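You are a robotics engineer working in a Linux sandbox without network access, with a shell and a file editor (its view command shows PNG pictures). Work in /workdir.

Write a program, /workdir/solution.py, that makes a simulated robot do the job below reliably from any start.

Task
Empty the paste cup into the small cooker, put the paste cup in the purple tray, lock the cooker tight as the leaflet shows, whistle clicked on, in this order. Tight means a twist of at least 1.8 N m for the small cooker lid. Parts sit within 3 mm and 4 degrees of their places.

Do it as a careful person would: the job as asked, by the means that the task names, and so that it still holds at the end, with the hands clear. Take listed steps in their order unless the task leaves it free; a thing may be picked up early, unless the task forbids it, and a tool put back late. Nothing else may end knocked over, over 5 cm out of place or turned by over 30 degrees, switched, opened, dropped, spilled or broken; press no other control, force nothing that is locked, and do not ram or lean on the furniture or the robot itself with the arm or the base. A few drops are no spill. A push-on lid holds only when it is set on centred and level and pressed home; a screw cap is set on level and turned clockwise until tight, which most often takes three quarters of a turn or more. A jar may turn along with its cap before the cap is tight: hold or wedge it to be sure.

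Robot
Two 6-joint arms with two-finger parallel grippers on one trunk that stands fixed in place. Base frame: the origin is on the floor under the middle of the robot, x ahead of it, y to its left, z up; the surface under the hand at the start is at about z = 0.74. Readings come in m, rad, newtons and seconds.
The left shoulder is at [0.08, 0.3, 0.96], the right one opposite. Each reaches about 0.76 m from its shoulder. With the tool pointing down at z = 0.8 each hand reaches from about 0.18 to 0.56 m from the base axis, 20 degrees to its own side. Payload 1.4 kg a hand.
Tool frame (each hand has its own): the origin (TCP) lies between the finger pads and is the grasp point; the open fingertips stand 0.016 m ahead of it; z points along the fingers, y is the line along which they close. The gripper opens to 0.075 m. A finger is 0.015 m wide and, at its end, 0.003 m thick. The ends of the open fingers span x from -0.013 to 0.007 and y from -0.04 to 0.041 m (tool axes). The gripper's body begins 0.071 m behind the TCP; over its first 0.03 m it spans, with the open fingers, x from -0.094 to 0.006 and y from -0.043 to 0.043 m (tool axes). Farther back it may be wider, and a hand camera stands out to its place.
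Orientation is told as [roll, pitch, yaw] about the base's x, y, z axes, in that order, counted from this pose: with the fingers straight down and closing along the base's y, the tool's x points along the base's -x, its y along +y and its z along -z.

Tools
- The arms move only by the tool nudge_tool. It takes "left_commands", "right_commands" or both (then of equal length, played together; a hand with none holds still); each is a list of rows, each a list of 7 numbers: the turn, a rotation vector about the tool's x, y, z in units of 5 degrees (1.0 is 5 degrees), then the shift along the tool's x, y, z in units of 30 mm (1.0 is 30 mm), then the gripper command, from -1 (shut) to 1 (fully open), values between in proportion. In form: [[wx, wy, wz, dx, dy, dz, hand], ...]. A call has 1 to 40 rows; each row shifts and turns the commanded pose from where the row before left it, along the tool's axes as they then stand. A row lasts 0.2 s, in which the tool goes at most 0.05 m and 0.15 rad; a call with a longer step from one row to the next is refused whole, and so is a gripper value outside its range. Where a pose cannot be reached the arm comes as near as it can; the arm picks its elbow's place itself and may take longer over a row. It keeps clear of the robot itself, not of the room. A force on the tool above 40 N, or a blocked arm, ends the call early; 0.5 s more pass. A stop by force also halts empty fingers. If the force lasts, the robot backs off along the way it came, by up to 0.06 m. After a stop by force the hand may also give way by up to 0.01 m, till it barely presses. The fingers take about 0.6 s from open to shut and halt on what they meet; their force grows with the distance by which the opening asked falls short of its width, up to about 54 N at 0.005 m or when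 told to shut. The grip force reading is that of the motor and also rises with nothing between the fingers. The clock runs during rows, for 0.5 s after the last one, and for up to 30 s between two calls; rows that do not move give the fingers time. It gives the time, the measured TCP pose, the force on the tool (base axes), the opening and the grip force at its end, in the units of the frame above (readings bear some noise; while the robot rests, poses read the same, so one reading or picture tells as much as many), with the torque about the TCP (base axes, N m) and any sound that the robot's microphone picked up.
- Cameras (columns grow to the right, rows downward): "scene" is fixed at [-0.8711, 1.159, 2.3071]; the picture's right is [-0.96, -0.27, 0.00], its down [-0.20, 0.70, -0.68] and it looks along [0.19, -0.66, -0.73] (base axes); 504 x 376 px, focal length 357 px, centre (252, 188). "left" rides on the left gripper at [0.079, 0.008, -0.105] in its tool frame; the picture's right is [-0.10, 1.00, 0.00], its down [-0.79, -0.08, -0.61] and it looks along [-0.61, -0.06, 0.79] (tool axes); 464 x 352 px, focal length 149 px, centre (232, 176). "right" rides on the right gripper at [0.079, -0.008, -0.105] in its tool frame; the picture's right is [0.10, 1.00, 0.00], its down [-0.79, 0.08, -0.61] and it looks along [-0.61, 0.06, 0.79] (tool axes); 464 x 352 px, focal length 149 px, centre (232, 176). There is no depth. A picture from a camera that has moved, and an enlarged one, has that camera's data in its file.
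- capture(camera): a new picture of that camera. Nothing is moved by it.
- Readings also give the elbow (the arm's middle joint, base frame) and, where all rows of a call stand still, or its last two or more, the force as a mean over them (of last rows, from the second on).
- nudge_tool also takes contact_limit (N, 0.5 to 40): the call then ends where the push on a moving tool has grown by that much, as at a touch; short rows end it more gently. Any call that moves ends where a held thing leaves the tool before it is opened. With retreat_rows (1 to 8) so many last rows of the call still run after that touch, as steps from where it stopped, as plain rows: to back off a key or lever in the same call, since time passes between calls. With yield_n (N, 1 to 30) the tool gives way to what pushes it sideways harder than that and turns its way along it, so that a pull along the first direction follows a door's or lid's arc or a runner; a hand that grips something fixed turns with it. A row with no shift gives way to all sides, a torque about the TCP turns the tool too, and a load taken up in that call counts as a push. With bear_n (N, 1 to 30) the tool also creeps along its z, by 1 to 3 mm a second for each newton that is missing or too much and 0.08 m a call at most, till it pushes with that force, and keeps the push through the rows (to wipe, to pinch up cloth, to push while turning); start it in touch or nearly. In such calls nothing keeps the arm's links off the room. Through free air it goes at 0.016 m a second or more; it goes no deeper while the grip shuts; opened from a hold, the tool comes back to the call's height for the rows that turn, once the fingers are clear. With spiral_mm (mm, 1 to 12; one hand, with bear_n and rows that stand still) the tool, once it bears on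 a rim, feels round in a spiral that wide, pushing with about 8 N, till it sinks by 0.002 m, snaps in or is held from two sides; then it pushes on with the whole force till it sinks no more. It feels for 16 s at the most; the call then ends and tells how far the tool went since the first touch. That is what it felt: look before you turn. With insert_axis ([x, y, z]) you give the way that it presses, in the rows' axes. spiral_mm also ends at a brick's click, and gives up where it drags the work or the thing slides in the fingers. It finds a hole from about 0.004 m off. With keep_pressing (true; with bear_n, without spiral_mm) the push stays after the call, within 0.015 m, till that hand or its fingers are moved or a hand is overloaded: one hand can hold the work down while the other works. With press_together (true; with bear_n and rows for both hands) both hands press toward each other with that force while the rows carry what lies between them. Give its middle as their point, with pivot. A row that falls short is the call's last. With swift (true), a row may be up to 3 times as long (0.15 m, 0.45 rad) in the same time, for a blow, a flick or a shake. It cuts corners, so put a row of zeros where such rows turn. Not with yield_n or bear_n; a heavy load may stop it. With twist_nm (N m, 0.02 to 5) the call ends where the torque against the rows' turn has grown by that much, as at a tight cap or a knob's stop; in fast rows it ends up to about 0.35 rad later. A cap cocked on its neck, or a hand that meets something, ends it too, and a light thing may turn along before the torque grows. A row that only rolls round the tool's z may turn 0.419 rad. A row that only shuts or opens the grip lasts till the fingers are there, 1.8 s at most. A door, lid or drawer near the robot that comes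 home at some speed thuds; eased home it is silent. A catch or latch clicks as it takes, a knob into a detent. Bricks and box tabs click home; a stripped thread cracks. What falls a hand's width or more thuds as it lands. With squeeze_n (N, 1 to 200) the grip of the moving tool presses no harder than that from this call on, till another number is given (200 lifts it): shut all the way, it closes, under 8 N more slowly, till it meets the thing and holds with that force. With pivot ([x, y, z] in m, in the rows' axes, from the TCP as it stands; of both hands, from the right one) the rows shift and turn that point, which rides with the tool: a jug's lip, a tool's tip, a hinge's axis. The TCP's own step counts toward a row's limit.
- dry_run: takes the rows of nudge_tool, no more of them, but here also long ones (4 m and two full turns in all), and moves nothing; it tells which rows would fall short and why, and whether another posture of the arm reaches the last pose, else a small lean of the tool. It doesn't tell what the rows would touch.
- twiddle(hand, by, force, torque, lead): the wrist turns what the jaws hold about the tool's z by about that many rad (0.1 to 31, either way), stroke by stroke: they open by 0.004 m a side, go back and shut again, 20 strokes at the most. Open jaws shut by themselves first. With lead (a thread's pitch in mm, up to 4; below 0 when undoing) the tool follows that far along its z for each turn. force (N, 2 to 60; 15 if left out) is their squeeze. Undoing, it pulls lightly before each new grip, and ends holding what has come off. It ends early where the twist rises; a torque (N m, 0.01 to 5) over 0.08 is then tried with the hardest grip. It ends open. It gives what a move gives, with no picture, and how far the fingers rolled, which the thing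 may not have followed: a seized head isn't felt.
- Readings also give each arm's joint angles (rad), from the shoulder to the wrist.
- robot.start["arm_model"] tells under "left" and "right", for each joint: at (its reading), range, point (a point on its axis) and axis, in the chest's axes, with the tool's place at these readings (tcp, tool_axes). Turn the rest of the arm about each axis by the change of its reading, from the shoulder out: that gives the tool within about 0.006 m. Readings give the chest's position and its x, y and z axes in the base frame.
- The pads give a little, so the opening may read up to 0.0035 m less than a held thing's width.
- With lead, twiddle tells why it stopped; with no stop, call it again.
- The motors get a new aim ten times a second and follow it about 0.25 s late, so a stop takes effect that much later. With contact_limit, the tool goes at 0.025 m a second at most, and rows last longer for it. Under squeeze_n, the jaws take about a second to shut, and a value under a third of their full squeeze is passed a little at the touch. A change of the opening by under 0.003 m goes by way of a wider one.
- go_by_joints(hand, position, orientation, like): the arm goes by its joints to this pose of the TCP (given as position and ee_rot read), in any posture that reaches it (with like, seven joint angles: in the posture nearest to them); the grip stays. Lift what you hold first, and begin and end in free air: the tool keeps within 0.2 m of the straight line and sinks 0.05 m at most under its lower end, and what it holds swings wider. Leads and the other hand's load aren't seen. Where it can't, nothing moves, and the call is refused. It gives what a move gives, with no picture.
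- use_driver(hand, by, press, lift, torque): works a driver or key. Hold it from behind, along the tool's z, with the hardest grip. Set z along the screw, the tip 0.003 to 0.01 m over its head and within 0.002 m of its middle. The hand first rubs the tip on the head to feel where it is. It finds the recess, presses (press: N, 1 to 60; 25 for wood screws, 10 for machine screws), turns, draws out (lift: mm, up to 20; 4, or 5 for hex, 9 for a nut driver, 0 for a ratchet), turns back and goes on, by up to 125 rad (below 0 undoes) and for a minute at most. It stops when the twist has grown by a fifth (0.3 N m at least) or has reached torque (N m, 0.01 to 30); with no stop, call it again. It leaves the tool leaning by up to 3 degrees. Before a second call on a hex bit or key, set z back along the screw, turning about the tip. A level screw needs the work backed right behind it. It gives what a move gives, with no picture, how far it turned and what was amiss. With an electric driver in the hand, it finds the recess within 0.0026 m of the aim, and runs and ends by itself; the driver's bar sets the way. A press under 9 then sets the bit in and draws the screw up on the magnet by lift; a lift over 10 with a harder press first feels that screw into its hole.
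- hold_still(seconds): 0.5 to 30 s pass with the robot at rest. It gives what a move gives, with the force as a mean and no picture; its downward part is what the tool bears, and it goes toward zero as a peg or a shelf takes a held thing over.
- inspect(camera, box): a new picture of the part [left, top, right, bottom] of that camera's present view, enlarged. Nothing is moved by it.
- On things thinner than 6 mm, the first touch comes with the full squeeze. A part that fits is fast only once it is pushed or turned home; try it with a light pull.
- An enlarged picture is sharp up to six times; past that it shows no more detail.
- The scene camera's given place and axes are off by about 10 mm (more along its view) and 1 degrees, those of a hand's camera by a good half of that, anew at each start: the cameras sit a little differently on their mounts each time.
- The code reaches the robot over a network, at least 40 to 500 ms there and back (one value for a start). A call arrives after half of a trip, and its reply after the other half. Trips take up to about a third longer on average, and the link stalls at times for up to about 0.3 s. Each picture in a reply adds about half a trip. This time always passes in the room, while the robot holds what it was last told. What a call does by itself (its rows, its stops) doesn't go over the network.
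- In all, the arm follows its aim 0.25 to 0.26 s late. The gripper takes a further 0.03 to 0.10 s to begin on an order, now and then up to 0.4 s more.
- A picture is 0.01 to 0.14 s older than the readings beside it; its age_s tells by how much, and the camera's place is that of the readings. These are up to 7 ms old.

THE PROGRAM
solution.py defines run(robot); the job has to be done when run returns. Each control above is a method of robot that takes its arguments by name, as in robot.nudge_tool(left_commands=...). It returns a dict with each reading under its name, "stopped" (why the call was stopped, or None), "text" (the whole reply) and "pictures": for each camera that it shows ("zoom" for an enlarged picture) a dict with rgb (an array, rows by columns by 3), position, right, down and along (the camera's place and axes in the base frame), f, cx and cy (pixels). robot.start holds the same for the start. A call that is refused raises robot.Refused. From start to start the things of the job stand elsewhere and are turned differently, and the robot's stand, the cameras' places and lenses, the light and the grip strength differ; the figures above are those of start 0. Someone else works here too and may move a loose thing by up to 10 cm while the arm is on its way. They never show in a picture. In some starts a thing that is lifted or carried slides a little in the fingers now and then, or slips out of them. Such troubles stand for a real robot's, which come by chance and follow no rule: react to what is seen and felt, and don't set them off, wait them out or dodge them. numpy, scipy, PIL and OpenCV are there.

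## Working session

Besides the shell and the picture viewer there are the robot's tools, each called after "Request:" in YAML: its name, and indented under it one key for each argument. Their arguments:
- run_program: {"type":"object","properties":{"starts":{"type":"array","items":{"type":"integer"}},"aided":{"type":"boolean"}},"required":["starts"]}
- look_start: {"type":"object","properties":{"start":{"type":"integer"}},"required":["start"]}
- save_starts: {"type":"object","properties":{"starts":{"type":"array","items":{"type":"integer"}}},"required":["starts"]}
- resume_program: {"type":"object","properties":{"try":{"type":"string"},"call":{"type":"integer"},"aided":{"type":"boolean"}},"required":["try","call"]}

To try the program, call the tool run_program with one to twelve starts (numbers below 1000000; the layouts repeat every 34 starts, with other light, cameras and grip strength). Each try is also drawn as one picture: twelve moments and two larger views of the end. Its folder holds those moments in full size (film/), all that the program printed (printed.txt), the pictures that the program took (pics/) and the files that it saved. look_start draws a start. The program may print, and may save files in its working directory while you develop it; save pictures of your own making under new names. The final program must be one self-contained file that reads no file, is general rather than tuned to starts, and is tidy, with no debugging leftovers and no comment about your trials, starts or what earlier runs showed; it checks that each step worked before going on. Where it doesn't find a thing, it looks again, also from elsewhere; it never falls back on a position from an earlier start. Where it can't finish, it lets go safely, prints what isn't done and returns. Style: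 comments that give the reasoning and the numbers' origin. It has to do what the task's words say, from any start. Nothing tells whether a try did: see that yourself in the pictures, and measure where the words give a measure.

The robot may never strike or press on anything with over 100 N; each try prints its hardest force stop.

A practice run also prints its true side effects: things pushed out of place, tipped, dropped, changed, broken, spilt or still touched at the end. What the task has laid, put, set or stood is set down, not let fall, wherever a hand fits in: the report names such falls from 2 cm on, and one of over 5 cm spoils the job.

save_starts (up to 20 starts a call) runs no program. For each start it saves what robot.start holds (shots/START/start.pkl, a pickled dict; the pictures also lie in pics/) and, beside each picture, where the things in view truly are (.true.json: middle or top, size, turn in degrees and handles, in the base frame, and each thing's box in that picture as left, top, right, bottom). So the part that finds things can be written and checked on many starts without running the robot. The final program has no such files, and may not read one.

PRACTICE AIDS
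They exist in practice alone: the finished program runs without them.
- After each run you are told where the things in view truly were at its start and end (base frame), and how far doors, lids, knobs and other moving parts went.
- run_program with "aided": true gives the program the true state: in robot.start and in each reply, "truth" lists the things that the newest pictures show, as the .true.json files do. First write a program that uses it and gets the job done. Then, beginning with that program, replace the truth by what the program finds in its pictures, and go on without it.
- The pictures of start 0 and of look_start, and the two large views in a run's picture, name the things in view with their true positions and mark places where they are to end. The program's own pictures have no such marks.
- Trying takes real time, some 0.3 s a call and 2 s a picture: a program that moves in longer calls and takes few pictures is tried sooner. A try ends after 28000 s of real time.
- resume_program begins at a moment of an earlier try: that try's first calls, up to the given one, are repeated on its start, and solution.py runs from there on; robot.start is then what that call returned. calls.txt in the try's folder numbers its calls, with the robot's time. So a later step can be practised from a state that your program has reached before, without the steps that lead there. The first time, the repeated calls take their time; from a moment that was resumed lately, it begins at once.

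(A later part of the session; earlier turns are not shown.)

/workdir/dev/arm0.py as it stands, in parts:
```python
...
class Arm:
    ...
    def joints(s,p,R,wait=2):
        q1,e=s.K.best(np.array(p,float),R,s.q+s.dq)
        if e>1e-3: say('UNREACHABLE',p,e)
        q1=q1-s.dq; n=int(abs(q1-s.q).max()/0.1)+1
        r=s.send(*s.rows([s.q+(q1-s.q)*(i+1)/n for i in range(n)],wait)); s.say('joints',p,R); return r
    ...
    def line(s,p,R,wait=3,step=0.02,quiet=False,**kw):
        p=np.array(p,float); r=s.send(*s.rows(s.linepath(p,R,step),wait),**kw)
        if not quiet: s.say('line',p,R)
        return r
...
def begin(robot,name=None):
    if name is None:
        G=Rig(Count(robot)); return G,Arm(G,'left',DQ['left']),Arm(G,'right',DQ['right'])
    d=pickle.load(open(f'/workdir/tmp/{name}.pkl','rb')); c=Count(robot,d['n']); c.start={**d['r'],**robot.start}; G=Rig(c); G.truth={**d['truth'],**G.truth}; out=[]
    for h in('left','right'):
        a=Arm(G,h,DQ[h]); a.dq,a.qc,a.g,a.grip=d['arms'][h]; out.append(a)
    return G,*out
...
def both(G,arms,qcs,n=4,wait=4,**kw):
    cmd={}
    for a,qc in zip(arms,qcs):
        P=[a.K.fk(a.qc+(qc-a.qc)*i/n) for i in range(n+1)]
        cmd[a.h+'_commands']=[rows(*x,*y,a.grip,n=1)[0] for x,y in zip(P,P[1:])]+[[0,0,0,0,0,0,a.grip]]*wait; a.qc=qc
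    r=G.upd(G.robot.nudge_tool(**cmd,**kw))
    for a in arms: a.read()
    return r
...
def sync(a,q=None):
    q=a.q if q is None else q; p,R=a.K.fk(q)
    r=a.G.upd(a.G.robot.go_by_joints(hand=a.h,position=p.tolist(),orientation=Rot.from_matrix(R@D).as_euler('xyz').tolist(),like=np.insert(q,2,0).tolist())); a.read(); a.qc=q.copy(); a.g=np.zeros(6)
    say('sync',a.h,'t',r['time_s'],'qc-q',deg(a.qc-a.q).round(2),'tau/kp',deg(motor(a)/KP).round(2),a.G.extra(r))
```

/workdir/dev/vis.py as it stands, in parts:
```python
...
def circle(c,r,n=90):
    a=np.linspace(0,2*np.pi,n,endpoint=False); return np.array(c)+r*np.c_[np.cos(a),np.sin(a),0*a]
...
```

View /workdir/tmp/m.png

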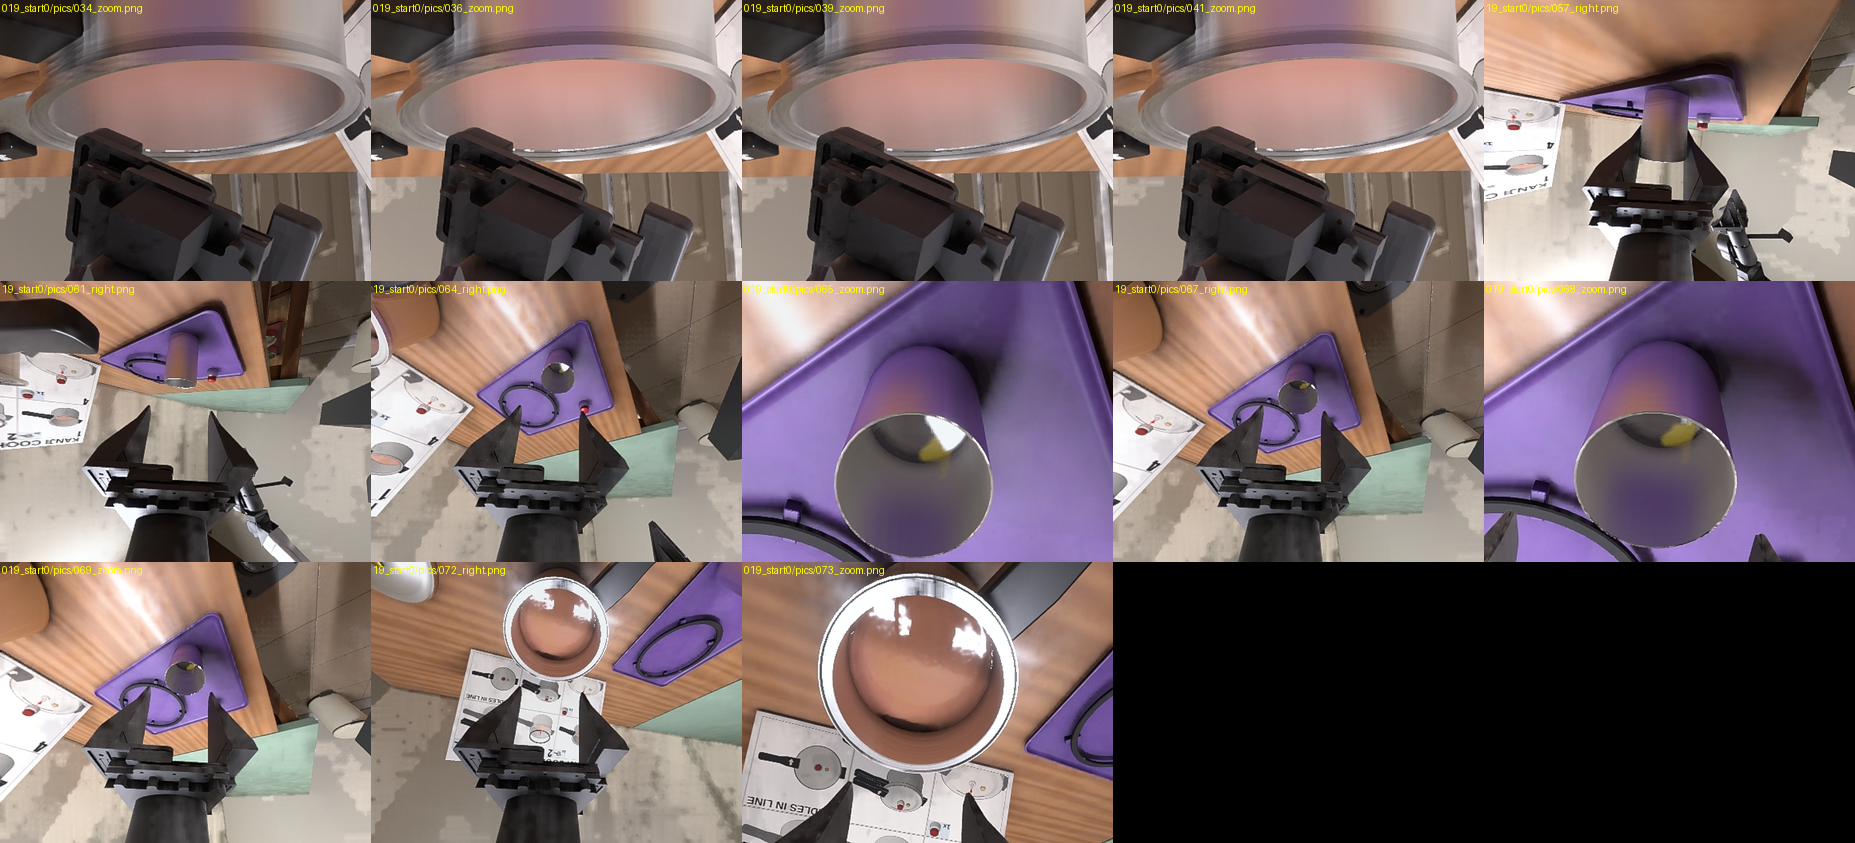

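```bash
cd /workdir && cat > solution.py <<'EOF'
import sys; sys.path[:0]=['/workdir/dev','/workdir/tmp']
from arm0 import *
def run(robot):
    G,L,R=begin(robot); A=(L,R)
    for a,y in((L,.3),(R,-.3)): a.line([0.4,y,0.98],ori(0,-15),quiet=True); a.joints([0.55,y,0.96],ori(0,-40)); sync(a)
    c0=[a.qc.copy() for a in A]; out=[]
    def go(d,n=1,wait=3):
        both(G,A,[c+rad(d) for c in c0],n=n,wait=wait); out.append((np.broadcast_to(d,6),[deg(a.q-c) for a,c in zip(A,c0)],n))
    s=np.array([1,-1,1,1,1,1.])
    for d in list(np.arange(0.15,2.5,0.15))+list(np.arange(2.4,-0.5,-0.15)): go(d*s)
    rng=np.random.default_rng(0); d=np.zeros(6)
    for i in range(70):
        d=np.clip(d+rng.choice([-1,1],6)*rng.choice([0.3,0.6,1,1.5,2,3],6),-4,4); d[1]=min(d[1],2); go(d.copy(),n=1 if i<35 else 5)
    pickle.dump(out,open('steps.pkl','wb'))
EOF
```

```text
(no output)
```

Request:
run_program:
  starts: [0,4]
  aided: true

```text
start 0: the program ran to its end; ended at 197 s after 112 calls; force stops 0; side effects: none; picture: runs/020_start0/film.png
truly, at the start (base frame, m): paste cup middle [0.437, -0.315, 0.776], turned -90.0 degrees; small cooker middle [0.509, -0.157, 0.794], turned 150.0 degrees; kanji tray top [0.491, 0.119, 0.744], turned -93.0 degrees; gasket middle [0.546, 0.115, 0.757], turned -93.0 degrees; small cooker lid middle [0.468, -0.527, 0.765], turned -145.0 degrees; red-topped whistle middle [0.41, 0.184, 0.759], turned 87.0 degrees; purple tray middle [0.491, 0.119, 0.747], turned -93.0 degrees; leaflet middle [0.787, -0.185, 0.873], turned -90.0 degrees
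truly, at the end (base frame, m): paste cup middle [0.437, -0.315, 0.776], turned -90.0 degrees; small cooker middle [0.509, -0.157, 0.794], turned 150.0 degrees; kanji tray top [0.491, 0.119, 0.744], turned -93.0 degrees; gasket middle [0.546, 0.115, 0.757], turned -93.0 degrees; small cooker lid middle [0.468, -0.527, 0.765], turned -145.0 degrees; red-topped whistle middle [0.41, 0.184, 0.759], turned 87.0 degrees; purple tray middle [0.491, 0.119, 0.747], turned -93.0 degrees; leaflet middle [0.787, -0.185, 0.873], turned -90.0 degrees

start 4: the program ran to its end; ended at 187 s after 112 calls; force stops 0; side effects: none; picture: runs/020_start4/film.png
truly, at the start (base frame, m): paste cup middle [0.378, -0.295, 0.776], turned -91.0 degrees; small cooker middle [0.459, -0.107, 0.794], turned 150.0 degrees; kanji tray top [0.444, 0.246, 0.744], turned -171.0 degrees; gasket middle [0.453, 0.192, 0.757], turned -171.0 degrees; small cooker lid middle [0.454, -0.471, 0.765], turned 176.0 degrees; red-topped whistle middle [0.49, 0.34, 0.759], turned 9.0 degrees; purple tray middle [0.444, 0.246, 0.747], turned -171.0 degrees; leaflet middle [0.737, -0.135, 0.873], turned -90.0 degrees
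truly, at the end (base frame, m): paste cup middle [0.378, -0.295, 0.776], turned -91.0 degrees; small cooker middle [0.459, -0.107, 0.794], turned 150.0 degrees; kanji tray top [0.444, 0.246, 0.744], turned -171.0 degrees; gasket middle [0.453, 0.192, 0.757], turned -171.0 degrees; small cooker lid middle [0.454, -0.471, 0.765], turned 176.0 degrees; red-topped whistle middle [0.49, 0.34, 0.759], turned 9.0 degrees; purple tray middle [0.444, 0.246, 0.747], turned -171.0 degrees; leaflet middle [0.737, -0.135, 0.873], turned -90.0 degrees
```

```bash
cd /workdir && cat > tmp/a.py <<'EOF'
import pickle,glob,numpy as np
try:
    import matplotlib; matplotlib.use('Agg'); import matplotlib.pyplot as plt
except Exception as e: print(e); plt=None
import cv2
W=300;H=260; img=np.full((H*3,W*6,3),255,np.uint8)
cols=[(255,0,0),(0,140,0),(0,0,255),(200,0,200)];k=0
for f in sorted(glob.glob('runs/020_*/steps.pkl')):
    o=pickle.load(open(f,'rb')); c=np.array([x[0] for x in o])
    for a in(0,1):
        q=np.array([x[1][a] for x in o])
        for j in range(6):
            s=-1 if j==1 else 1
            pts=np.c_[j*W+60+c[:36,j]*s*90,H-60-q[:36,j]*s*80].astype(np.int32); cv2.polylines(img,[pts],False,cols[k],1,cv2.LINE_AA)
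            for i in range(37,len(o)):
                e=c[i,j]-q[i-1,j]; row=1 if o[i][2]==1 else 2
                cv2.circle(img,(int(j*W+W/2+e*35),int(row*H+H/2-(c[i,j]-q[i,j])*90)),2,cols[k],-1)
        k+=1
for j in range(6):
    for row in(1,2):
        for v in(-1,-.5,0,.5,1): cv2.line(img,(j*W+10,int(row*H+H/2-v*90)),(j*W+W-10,int(row*H+H/2-v*90)),(200,200,200))
        cv2.line(img,(j*W+W//2,row*H),(j*W+W//2,row*H+H),(200,200,200))
cv2.imwrite('tmp/m.png',img)
EOF
python3 tmp/a.py
```

```text
No module named 'matplotlib'
```

View /workdir/tmp/m.png

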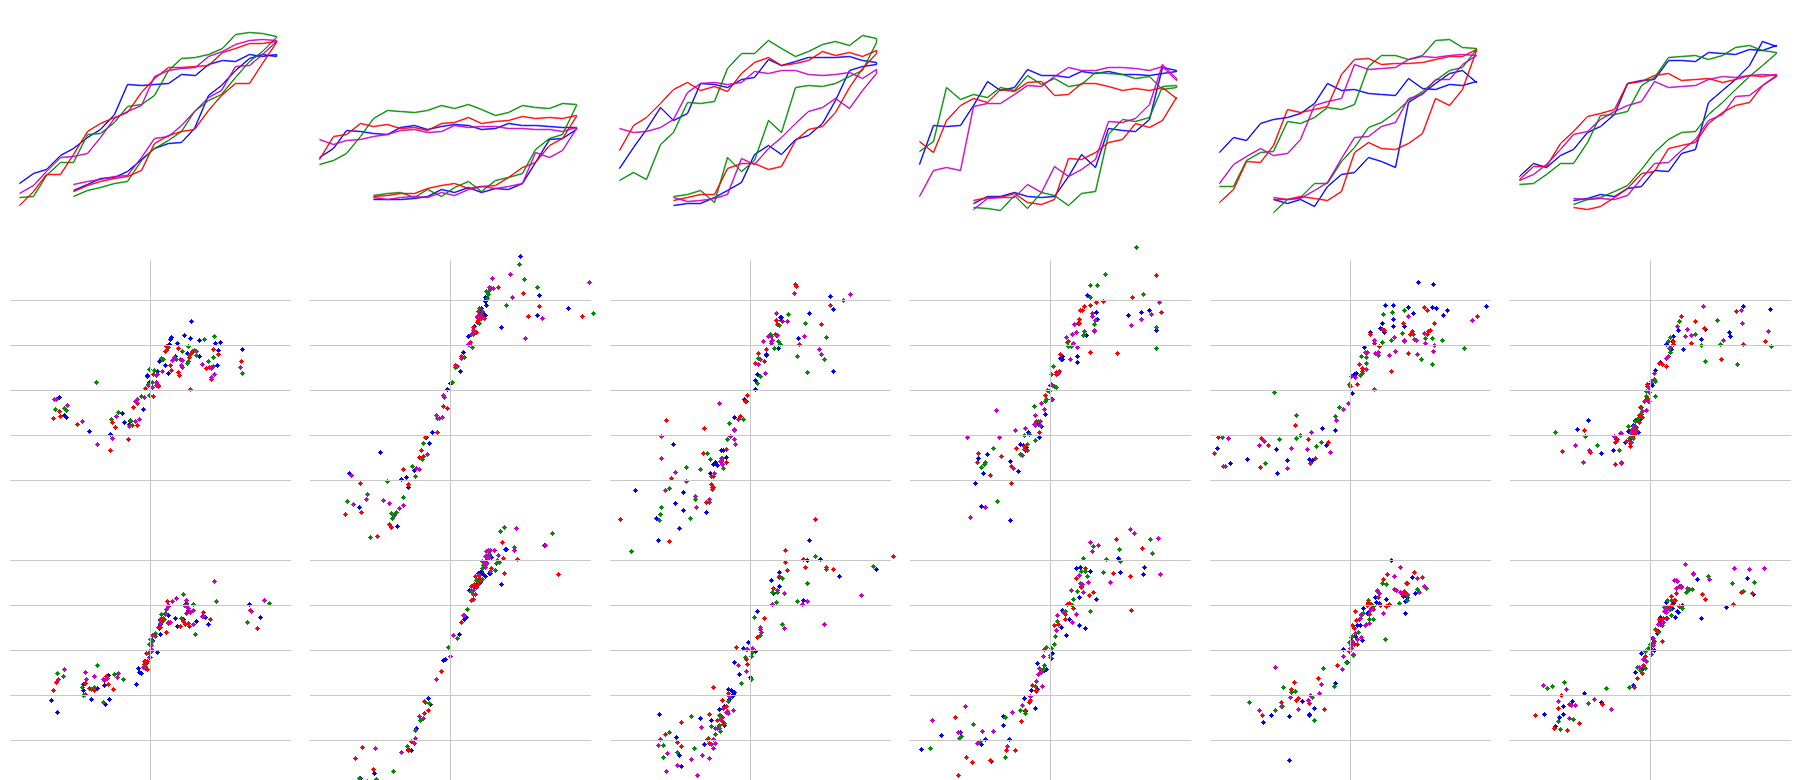

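```bash
cd /workdir; ls; ls dev tools tmp runs; cat dev/kin.py dev/rig.py
```

```text
dev
pics
runs
shots
solution.py
start0
tmp
tools
dev:
__pycache__
arm0.py
ba.py
kin.py
rig.py
vis.py

runs:
002_start1
004_start0
005_start0
006_start0
006_start2
007_start0
007_start2
007_start4
008_start10
009_start0
010_start0
011_start0
012_start0
013_start0
014_start0
015_start0
016_start0
017_start0
018_start0
019_start0
020_start0
020_start4

tmp:
__pycache__
a.py
ba1.pkl
ba1.py
ba2.pkl
ba2.py
fing.py
g1.pkl
g2.pkl
l1.pkl
l2.pkl
l3.pkl
l4.pkl
m.png
m2.png
ov.py
p1.pkl
pour.py
w1.pkl
w2.pkl

tools:
last.sh
mont.py
tab.py
tab2.py
import numpy as np
from scipy.spatial.transform import Rotation as Rot
D=np.diag([-1.,1,-1])
def rv(w): return Rot.from_rotvec(w).as_matrix()
def logR(R): return Rot.from_matrix(R).as_rotvec()
def Rz(a): return rv([0,0,a])
def Ry(a): return rv([0,a,0])
def Rx(a): return rv([a,0,0])
rad=np.radians; deg=np.degrees
def ori(yaw=0,pitch=0,roll=0,spin=0):
    "degrees; spin is about the tool's z"
    return Rz(rad(yaw))@Ry(rad(pitch))@Rx(rad(roll))@D@Rz(rad(spin))
def pose(r,h): return np.array(r[h+'_position']), Rot.from_euler('xyz',r[h+'_ee_rot']).as_matrix()@D
def rod(k,a):
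    K=np.array([[0,-k[2],k[1]],[k[2],0,-k[0]],[-k[1],k[0],0]])
    return np.eye(3)+np.sin(a)*K+(1-np.cos(a))*K@K
IDX=[0,1,3,4,5,6]
class Kin:
    def __init__(s,start,h):
        m=start['arm_model'][h]; c=np.array(start['chest position'])
        s.at=np.array(m['at'])[IDX]; s.rng=np.array(m['range'])[IDX]
        s.pt=np.array(m['point'])[IDX]+c; s.ax=np.array(m['axis'])[IDX]; s.ax/=np.linalg.norm(s.ax,axis=1)[:,None]
        s.p=np.array(m['tcp'])+c
        U,_,V=np.linalg.svd(np.array(m['tool_axes']).T); s.R=U@V
    def fk(s,q,jac=False):
        R=np.eye(3);t=np.zeros(3);A=[];P=[]
        for i in range(6):
            A.append(R@s.ax[i]);P.append(R@s.pt[i]+t)
            Q=rod(s.ax[i],q[i]-s.at[i]); t=R@(s.pt[i]-Q@s.pt[i])+t; R=R@Q
        p=R@s.p+t
        if not jac: return p,R@s.R
        A=np.array(A);P=np.array(P)
        return p,R@s.R,np.vstack([np.cross(A,p-P).T,A.T]),P
    def ik(s,p,R,q0=None,margin=0.0,it=60):
        q=np.array(s.at if q0 is None else q0,float)
        for _ in range(it):
            p1,R1,J,_=s.fk(q,True)
            e=np.r_[p-p1,0.2*logR(R@R1.T)]; J=J*np.r_[1,1,1,.2,.2,.2][:,None]
            if np.linalg.norm(e)<1e-4: break
            dq=np.linalg.solve(J.T@J+1e-4*np.eye(6),J.T@e); dq*=min(1,0.4/max(1e-9,abs(dq).max()))
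            q=np.clip(q+dq,s.rng[:,0]+margin,s.rng[:,1]-margin)
        return q,np.linalg.norm(e)
    def best(s,p,R,q0=None,margin=0.03):
        out=[]
        for k,seed in enumerate([q0 if q0 is not None else s.at]+[np.r_[s.at[:5],a] for a in(0,-1.6,1.6)]):
            q,e=s.ik(p,R,seed,margin)
            if e<1e-3: return q,e
            out.append((e,k,q))
        e,_,q=min(out); return q,e
def rows(p0,R0,p1,R1,g,step=0.03,astep=0.12,n=None):
    w=logR(R0.T@R1)
    n=n or int(max(1,np.ceil(np.linalg.norm(p1-p0)/step),np.ceil(np.linalg.norm(w)/astep)))
    out=[];R=R0
    for i in range(n):
        d=R.T@(p1-p0)/n
        out.append([float(v) for v in list(w/n/rad(5))+list(d/0.03)+[g]])
        R=R@rv(w/n)
    return out
from kin import *
import pickle
np.set_printoptions(precision=4,suppress=True,linewidth=200)
def say(*a):
    with open('say.txt','a') as f: print(*a,file=f)
class Rig:
    def __init__(s,robot,cmd=None):
        s.robot=robot; s.r=r=robot.start
        s.cmd=cmd or {h:pose(r,h) for h in('left','right')}
        try: s.K={h:Kin(r,h) for h in s.cmd}
        except KeyError:
            st=pickle.load(open('/workdir/shots/0/start.pkl','rb')); s.K={h:Kin(st,h) for h in s.cmd}
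        s.g={'left':1,'right':1}; s.log=[]; s.truth={}; s.upd(r)
    def upd(s,r):
        if 'left_position' in r: s.r=r
        for o in r.get('truth',[]): s.truth[o['name']]=o
        return r
    def go(s,h,p,R,g=None,wait=0,step=0.03,astep=0.12,quiet=False,**kw):
        p=np.array(p,float)
        if g is not None: s.g[h]=g
        rr=rows(*s.cmd[h],p,R,s.g[h],step,astep)+[[0,0,0,0,0,0,s.g[h]]]*wait
        while rr:
            r=s.upd(s.robot.nudge_tool(**{h+'_commands':rr[:40]},**kw)); rr=rr[40:]
            if r['stopped']: break
        s.cmd[h]=(p,R)
        pm,Rm=pose(r,h)
        if not quiet: say(h,'t',r['time_s'],'p',pm,'dp',((pm-p)*1e3).round(1),'dR',deg(logR(Rm@R.T)).round(1),'F',r[h+'_contact_force'],'T',r[h+'_wrist_torque'],'w',r[h+'_width'],r[h+'_grip_force'],r['stopped'] or '',s.extra(r))
        return r
    def q(s,h): return np.array(s.r[h+'_joint angles'])[IDX]
    def jgo(s,h,p,R,g=None,wait=0,q1=None,quiet=False):
        K=s.K[h]; q0,_=K.ik(*s.cmd[h],s.q(h))
        if q1 is None:
            q1,e=K.best(np.array(p,float),R,q0)
            if e>2e-3: print('UNREACHABLE',p,e)
        if g is not None: s.g[h]=g
        n=1
        while True:
            P=[K.fk(q0+(q1-q0)*i/n) for i in range(n+1)]; P[0]=s.cmd[h]
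            if all(np.linalg.norm(a[0]-b[0])<0.04 and np.linalg.norm(logR(a[1].T@b[1]))<0.14 for a,b in zip(P,P[1:])): break
            n+=1
        rr=[rows(*a,*b,s.g[h],n=1)[0] for a,b in zip(P,P[1:])]+[[0,0,0,0,0,0,s.g[h]]]*wait
        while rr:
            r=s.upd(s.robot.nudge_tool(**{h+'_commands':rr[:40]})); rr=rr[40:]
            if r['stopped']: break
        s.cmd[h]=P[-1]; p,R=P[-1]; pm,Rm=pose(r,h)
        if not quiet: say(h,'t',r['time_s'],'p',pm,'dp',((pm-p)*1e3).round(1),'dR',deg(logR(Rm@R.T)).round(1),'F',r[h+'_contact_force'],'T',r[h+'_wrist_torque'],'w',r[h+'_width'],r[h+'_grip_force'],r['stopped'] or '',s.extra(r))
        return r
    def extra(s,r):
        return [l for l in r['text'].split('\n') if not l.startswith(('left','right','chest','time_s'))] or ''
    def snap(s,h,box=None,tag=''):
        r=s.robot.capture(camera=h) if box is None else s.robot.inspect(camera=h,box=[int(b) for b in box])
        s.upd(r); c=list(r['pictures'].values())[0]
        if box is None: setattr(s,'last_'+h,c)
        s.log.append(dict(h=h,tag=tag,box=box,cam=c,r={k:v for k,v in s.r.items() if k not in('pictures','text','truth')},truth=dict(s.truth)))
        return c
    def box(s,h,pt,half):
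        if h=='scene': c=s.robot.start['pictures']['scene'] if 'scene' in s.robot.start.get('pictures',{}) else s.snap('scene'); P=c['position']; M=np.array([c['right'],c['down'],c['along']]); f=c['f'];W,H=504,376
        else:
            p,R=pose(s.r,h); sg=1 if h=='left' else -1
            P=p+R@[0.079,0.008*sg,-0.105]; M=np.array([[-0.097*sg,0.995,0],[-0.787,-0.077*sg,-0.612],[-0.61,-0.06*sg,0.79]])@R.T; f=148.6;W,H=464,352
        d=M@(np.array(pt)-P); u=W/2+f*d[0]/d[2]; v=H/2+f*d[1]/d[2]; k=min(H/2,half*f/d[2]); kw=min(W/2,k*W/H)
        u=np.clip(u,kw,W-kw); v=np.clip(v,k,H-k)
        return [round(u-kw),round(v-k),round(u+kw),round(v+k)]
    def look(s,h,pt,half,tag=''): return s.snap(h,s.box(h,pt,half),tag)
    def save(s): pickle.dump(s.log,open('log.pkl','wb'))
```

```bash
cd /workdir; cat dev/arm0.py dev/vis.py dev/ba.py; cat tools/last.sh tools/mont.py
```

```text
"first arm class, for trying the mechanisms with the aid"
from rig import *
import re
FR=rad(np.array([0.42,0.95,0.95,0.8,0.52,0.6]))
class Arm:
    def __init__(s,G,h,dq):
        s.G=G;s.h=h;s.K=G.K[h];s.dq=rad(np.array(dq));s.read();s.qc=s.q.copy();s.g=np.zeros(6);s.grip=1
    def read(s): s.q=s.K.ik(*pose(s.G.r,s.h),s.G.q(s.h),margin=-0.1)[0]
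    def pose(s): return s.K.fk(s.q+s.dq)
    def rows(s,qs,wait=0):
        "qs: wanted readings"
        last=s.q;lag=s.qc-s.q-s.g;C=[s.qc]
        for q in qs:
            e=q-last;last=q; new=np.clip(lag+8*e,-0.85*FR,0.85*FR); lag=np.where(e>0,np.maximum(lag,new),np.minimum(lag,new))
            C.append(np.clip(q+s.g+lag,s.K.rng[:,0]+.002,s.K.rng[:,1]-.002))
        out=[];Q=[]
        for a,b in zip(C,C[1:]):
            A,B=s.K.fk(a),s.K.fk(b); n=int(max(1,np.ceil(np.linalg.norm(A[0]-B[0])/0.045),np.ceil(np.linalg.norm(logR(A[1].T@B[1]))/0.14)))
            for i in range(n): out+=rows(*s.K.fk(a+(b-a)*i/n),*s.K.fk(a+(b-a)*(i+1)/n),s.grip,n=1); Q.append(a+(b-a)*(i+1)/n)
        return out+[[0,0,0,0,0,0,s.grip]]*wait,Q+[C[-1]]*wait
    def send(s,rr,Q,**kw):
        while rr:
            r=s.G.upd(s.G.robot.nudge_tool(**{s.h+'_commands':rr[:40]},**kw)); s.read()
            if r['stopped'] or any(k in kw for k in('bear_n','yield_n')):
                s.qc=s.q+s.g; break
            s.qc=Q[:40][-1]; rr=rr[40:];Q=Q[40:]
        d=s.qc-s.q; s.g=np.clip(s.g,d-1.15*FR,d+1.15*FR)
        return r
    def joints(s,p,R,wait=2):
        q1,e=s.K.best(np.array(p,float),R,s.q+s.dq)
        if e>1e-3: say('UNREACHABLE',p,e)
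        q1=q1-s.dq; n=int(abs(q1-s.q).max()/0.1)+1
        r=s.send(*s.rows([s.q+(q1-s.q)*(i+1)/n for i in range(n)],wait)); s.say('joints',p,R); return r
    def linepath(s,p,R,step=0.02,astep=0.08):
        p0,R0=s.pose(); w=logR(R@R0.T); n=int(max(np.linalg.norm(p-p0)/step,np.linalg.norm(w)/astep))+1; q=s.q+s.dq; qs=[]
        for i in range(1,n+1):
            q,e=s.K.ik(p0+(p-p0)*i/n,rv(w*i/n)@R0,q,0.01); qs.append(q-s.dq)
        if e>1e-3: say('UNREACHABLE',p,e)
        return qs
    def line(s,p,R,wait=3,step=0.02,quiet=False,**kw):
        p=np.array(p,float); r=s.send(*s.rows(s.linepath(p,R,step),wait),**kw)
        if not quiet: s.say('line',p,R)
        return r
    def settle(s,p,R,tol=0.001,n=6):
        for i in range(n):
            p0,R0=s.pose()
            if np.linalg.norm(p0-p)<tol and np.linalg.norm(logR(R0@R.T))<rad(0.6): break
            s.line(p,R,quiet=True)
        s.say('settled %d'%i,p,R)
    def to(s,p,R,**kw): s.line(p,R,quiet=True,**kw); s.settle(np.array(p,float),R)
    def hand(s,w,wait=4,**kw):
        s.grip=float(np.clip(w/0.0375-1,-1,1)); r=s.send([[0,0,0,0,0,0,s.grip]]*wait,[s.qc]*wait,**kw); s.say('hand',*s.pose()); return r
    def say(s,tag,p,R):
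        r=s.G.r;h=s.h;p0,R0=s.pose()
        say(len(s.G.robot.calls),h,tag,'p',p0,'dp',((p0-p)*1e3).round(1),'dR',deg(logR(R0@R.T)).round(1),'F',r[h+'_contact_force'],'T',r[h+'_wrist_torque'],'w',r[h+'_width'],r[h+'_grip_force'],'g',deg(s.g).round(1),s.G.extra(r))
class Count:
    def __init__(s,robot,n=0): s.robot=robot;s.calls=[0]*n;s.start=robot.start;s.Refused=robot.Refused
    def __getattr__(s,k):
        def f(**kw): s.calls.append(k); return getattr(s.robot,k)(**kw)
        return f
def keep(G,arms,name):
    pickle.dump(dict(n=len(G.robot.calls),r=G.r,truth=G.truth,arms={a.h:(a.dq,a.qc,a.g,a.grip) for a in arms}),open(f'/workdir/tmp/{name}.pkl','wb')); say('KEPT',name,len(G.robot.calls))
def begin(robot,name=None):
    if name is None:
        G=Rig(Count(robot)); return G,Arm(G,'left',DQ['left']),Arm(G,'right',DQ['right'])
    d=pickle.load(open(f'/workdir/tmp/{name}.pkl','rb')); c=Count(robot,d['n']); c.start={**d['r'],**robot.start}; G=Rig(c); G.truth={**d['truth'],**G.truth}; out=[]
    for h in('left','right'):
        a=Arm(G,h,DQ[h]); a.dq,a.qc,a.g,a.grip=d['arms'][h]; out.append(a)
    return G,*out
def tell(G,*names):
    for n in names: o=G.truth[n]; say('   TRUE',n,o['centre'],o['yaw'],o['tilt'],o['foot_top_z'],{k:v for k,v in o.items() if k not in('name','centre','yaw','tilt','foot_top_z','size')} or '')
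DQ={'left':[-0.48,2.38,-2.54,3.16,0.06,-2.8],'right':[-0.32,0.54,-0.58,0.54,-0.25,0.27]}
KP=np.array([80,80,80,10,10,10.])
def u(a): return np.array([np.cos(rad(a)),np.sin(rad(a)),0])
def both(G,arms,qcs,n=4,wait=4,**kw):
    cmd={}
    for a,qc in zip(arms,qcs):
        P=[a.K.fk(a.qc+(qc-a.qc)*i/n) for i in range(n+1)]
        cmd[a.h+'_commands']=[rows(*x,*y,a.grip,n=1)[0] for x,y in zip(P,P[1:])]+[[0,0,0,0,0,0,a.grip]]*wait; a.qc=qc
    r=G.upd(G.robot.nudge_tool(**cmd,**kw))
    for a in arms: a.read()
    return r
def motor(a):
    r=a.G.r; W=np.r_[r.get(a.h+'_mean force',r[a.h+'_contact_force']),r[a.h+'_wrist_torque']]
    return -a.K.fk(a.q,True)[2].T@W
def sync(a,q=None):
    q=a.q if q is None else q; p,R=a.K.fk(q)
    r=a.G.upd(a.G.robot.go_by_joints(hand=a.h,position=p.tolist(),orientation=Rot.from_matrix(R@D).as_euler('xyz').tolist(),like=np.insert(q,2,0).tolist())); a.read(); a.qc=q.copy(); a.g=np.zeros(6)
    say('sync',a.h,'t',r['time_s'],'qc-q',deg(a.qc-a.q).round(2),'tau/kp',deg(motor(a)/KP).round(2),a.G.extra(r))
import numpy as np, cv2
from kin import *
def camR(c):
    M=np.array([c['right'],c['down'],c['along']]).T
    U,_,V=np.linalg.svd(M); return U@V
def proj(c,X,P=None,R=None):
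    P=c['position'] if P is None else P; R=camR(c) if R is None else R
    d=(np.asarray(X)-P)@R
    return np.stack([c['cx']+c['f']*d[...,0]/d[...,2],c['cy']+c['f']*d[...,1]/d[...,2]],-1),d[...,2]
def circle(c,r,n=90):
    a=np.linspace(0,2*np.pi,n,endpoint=False); return np.array(c)+r*np.c_[np.cos(a),np.sin(a),0*a]
def draw(img,uv,z=None,col=(0,255,0),s=1,r=1):
    for i,(u,v) in enumerate(uv):
        if (z is None or z[i]>0.01) and abs(u)<5000 and abs(v)<5000: cv2.circle(img,(int(round((u*s-0.5)*16)),int(round((v*s-0.5)*16))),int(r*16),col,-1,cv2.LINE_AA,4)
def up(img,s): return cv2.resize(img,None,fx=s,fy=s,interpolation=cv2.INTER_CUBIC)
"dev only: true camera poses from the known things"
from vis import *
def sample(img,uv):
    m=(uv-0.5).astype(np.float32)
    return cv2.remap(img,m[...,0],m[...,1],cv2.INTER_LINEAR,borderMode=cv2.BORDER_REPLICATE)
def wall(c,r,zlo,zhi,P,outer,n=120):
    a=np.linspace(0,2*np.pi,n,endpoint=False); N=np.c_[np.cos(a),np.sin(a),0*a]; T=np.c_[-np.sin(a),np.cos(a),0*a]
    X=np.array([c[0],c[1],0])+r*N; face=(((P-X)*N).sum(1)>0)==outer
    X[:,2]=np.where(face,zlo,zhi); return X,T
def rect(c,yaw,a,b,z,n=40,cut=0.02):
    X=[];T=[]
    for k in range(4):
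        l,d=(a,b) if k%2==0 else (b,a); t=np.linspace(-l+cut,l-cut,n); Q=Rz(yaw+k*np.pi/2)
        X.append(np.c_[t,-d+0*t,0*t]@Q.T+[c[0],c[1],z]); T.append(np.tile(Q[:,0],(n,1)))
    return np.vstack(X),np.vstack(T)
M=dict(po=0.0605,lo=0.0625,pr=0.0845,pi=0.0725,pz=0.845,lr=0.088,lz=0.756,gi=0.0725,go=0.0805,cr=0.028,ta=0.11,tb=0.155,tz=0.754)
def ctr(T,n,off): o=T[n];a=rad(o['yaw']);return np.array([o['centre'][0]-off*np.cos(a),o['centre'][1]-off*np.sin(a),0])
def curves(T,P,M=M):
    out={}
    g=ctr(T,'gasket',0);out['go']=wall(g,M['go'],.754,.76,P,True);out['gi']=wall(g,M['gi'],.754,.76,P,False)
    p=ctr(T,'small cooker',M['po']);out['pr']=wall(p,M['pr'],.848,.848,P,True);out['pi']=wall(p,M['pi'],M['pz'],M['pz'],P,False)
    out['lr']=wall(ctr(T,'small cooker lid',M['lo']),M['lr'],M['lz'],M['lz'],P,True)
    out['cr']=wall(ctr(T,'paste cup',0),M['cr'],.812,.812,P,True,50)
    t=T['purple tray'];X,Tn=rect(t['centre'],rad(t['yaw']),M['ta'],M['tb'],M['tz']); N=np.cross(Tn,[0,0,1]); far=((P-X)*N).sum(1)<0.2*(P-X)[:,2]
    X[~far,2]=10; out['tr']=X,Tn
    return out
def grip_mask(c):
    "True where the gripper is not (full pictures)"
    m=np.ones(c['rgb'].shape[:2],np.uint8)
    cv2.fillPoly(m,[np.array([[172,150],[200,150],[215,235],[255,235],[258,145],[290,145],[400,250],[400,352],[60,352],[60,250]])],0)
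    return m
def measure(c,img,mask,X,T,P,R,L):
    uv,z=proj(c,X,P,R); t=proj(c,X+1e-3*T,P,R)[0]-uv; t/=np.linalg.norm(t,axis=1)[:,None]+1e-12; n=np.c_[t[:,1],-t[:,0]]
    H,W=img.shape[:2]; ok=(z>0.02)&(uv[:,0]>3)&(uv[:,0]<W-3)&(uv[:,1]>3)&(uv[:,1]<H-3)&(X[:,2]<5)
    uv=np.where(ok[:,None],uv,0); ok&=sample(mask,uv[None])[0]>0
    s=np.arange(-L-1,L+1.01,0.5); pr=sample(img,uv[:,None]+s[None,:,None]*n[:,None])
    g=np.linalg.norm(pr[:,2:]-pr[:,:-2],axis=2); s=s[1:-1]
    k=np.argmax(g[:,1:-1]*np.exp(-0.5*(s[1:-1]/L)**2),1)+1; i=np.arange(len(k)); a,b,d=g[i,k-1],g[i,k],g[i,k+1]
    ok&=(b>=a)&(b>=d)&(b>0.035); off=s[k]+0.25*(a-d)/np.minimum(a-2*b+d,-1e-9)
    return uv+off[:,None]*n,n,ok
def fit_cam(c,T,mask=None,start=None):
    img=cv2.GaussianBlur(np.sqrt(c['rgb'].astype(np.float32)/255),(0,0),0.7); mask=grip_mask(c) if mask is None else mask
    P,R=start or (c['position'].copy(),camR(c))
    C=curves(T,P); X=np.vstack([v[0] for v in C.values()]);Tn=np.vstack([v[1] for v in C.values()])
    if start is None:
        b=cv2.GaussianBlur(img,(0,0),1.0); gx=cv2.Sobel(b,-1,1,0);gy=cv2.Sobel(b,-1,0,1); H,W=mask.shape
        J=np.dstack([(gx*gx).sum(2),(gx*gy).sum(2),(gy*gy).sum(2)]);J/=(J[...,0]+J[...,2]+0.05)[...,None]; J=cv2.GaussianBlur(J*mask[...,None],(0,0),1.5)
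        from scipy.optimize import minimize
        uv,z=proj(c,X,P,R); t=proj(c,X+1e-3*Tn,P,R)[0]-uv; t/=np.linalg.norm(t,axis=1)[:,None]; k=(z>0.03)&(X[:,2]<5)&(abs(uv[:,0]-W/2)<W/2)&(abs(uv[:,1]-H/2)<H/2)
        w=np.c_[t[:,1]**2-t[:,0]**2,-4*t[:,0]*t[:,1],t[:,0]**2-t[:,1]**2][k]; tcp=P+R@[0,0,0.13]
        if k.sum()<50: return None
        def st(x): Q=rv(rad(x[:3])); return tcp+Q@(P-tcp)+x[3:]*0.004,Q@R
        def sc(x): return -(sample(J,proj(c,X[k],*st(x))[0][None])[0]*w).sum()
        rng=np.random.default_rng(0); xs=rng.normal(size=(2500,6))*[2.2,2.2,2.2,1.6,1.6,1.6]; v=[sc(x) for x in xs]
        res=[minimize(sc,xs[i],method='Powell',options=dict(xtol=0.05,ftol=1e-3)) for i in np.argsort(v)[:5]]
        P,R=st(min(res,key=lambda r:r.fun).x)
    for L in (3,3,2,2,1.5,1.5):
        m,n,ok=measure(c,img,mask,X,Tn,P,R,L)
        def res(x): return ((proj(c,X[ok],P+x[3:],rv(x[:3])@R)[0]-m[ok])*n[ok]).sum(1)
        r=res(np.zeros(6)); Jx=np.array([(res(e*1e-5)-r)/1e-5 for e in np.eye(6)]).T; w=1/(1+(r/(0.35*L))**2)
        Hh=Jx.T@(Jx*w[:,None])+np.diag([100]*3+[1e3]*3); x=-np.linalg.solve(Hh,Jx.T@(w*r)); P=P+x[3:];R=rv(x[:3])@R
    return dict(P=P,R=R,H=Hh,m=m,n=n,ok=ok,X=X,rms=np.median(abs(r)),cnt=ok.sum())
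#!/bin/bash
# show the last run's notes and montage its pictures
cd /workdir; d=$(ls -dt runs/* | head -1); echo $d; cut -c1-${W:-330} $d/say.txt; python3 tools/mont.py tmp/m.png ${1:-4} ${2:-1} $(ls $d/pics/*.png | grep -v 000_ | tail -${3:-16})
import sys
from PIL import Image, ImageDraw
def mont(files,out,cols=3,scale=1.0,labels=None):
    ims=[Image.open(f).convert('RGB') if isinstance(f,str) else Image.fromarray(f) for f in files]
    w=int(max(i.width for i in ims)*scale);h=int(max(i.height for i in ims)*scale)
    rows=(len(ims)+cols-1)//cols
    M=Image.new('RGB',(w*cols,h*rows))
    for k,i in enumerate(ims):
        i=i.resize((int(i.width*scale),int(i.height*scale)),Image.LANCZOS)
        lab=labels[k] if labels else (files[k][-28:] if isinstance(files[k],str) else str(k))
        ImageDraw.Draw(i).text((2,2),lab,fill=(255,255,0))
        M.paste(i,((k%cols)*w,(k//cols)*h))
    M.save(out)
if __name__=='__main__':
    mont(sys.argv[4:],sys.argv[1],int(sys.argv[2]),float(sys.argv[3]))
```

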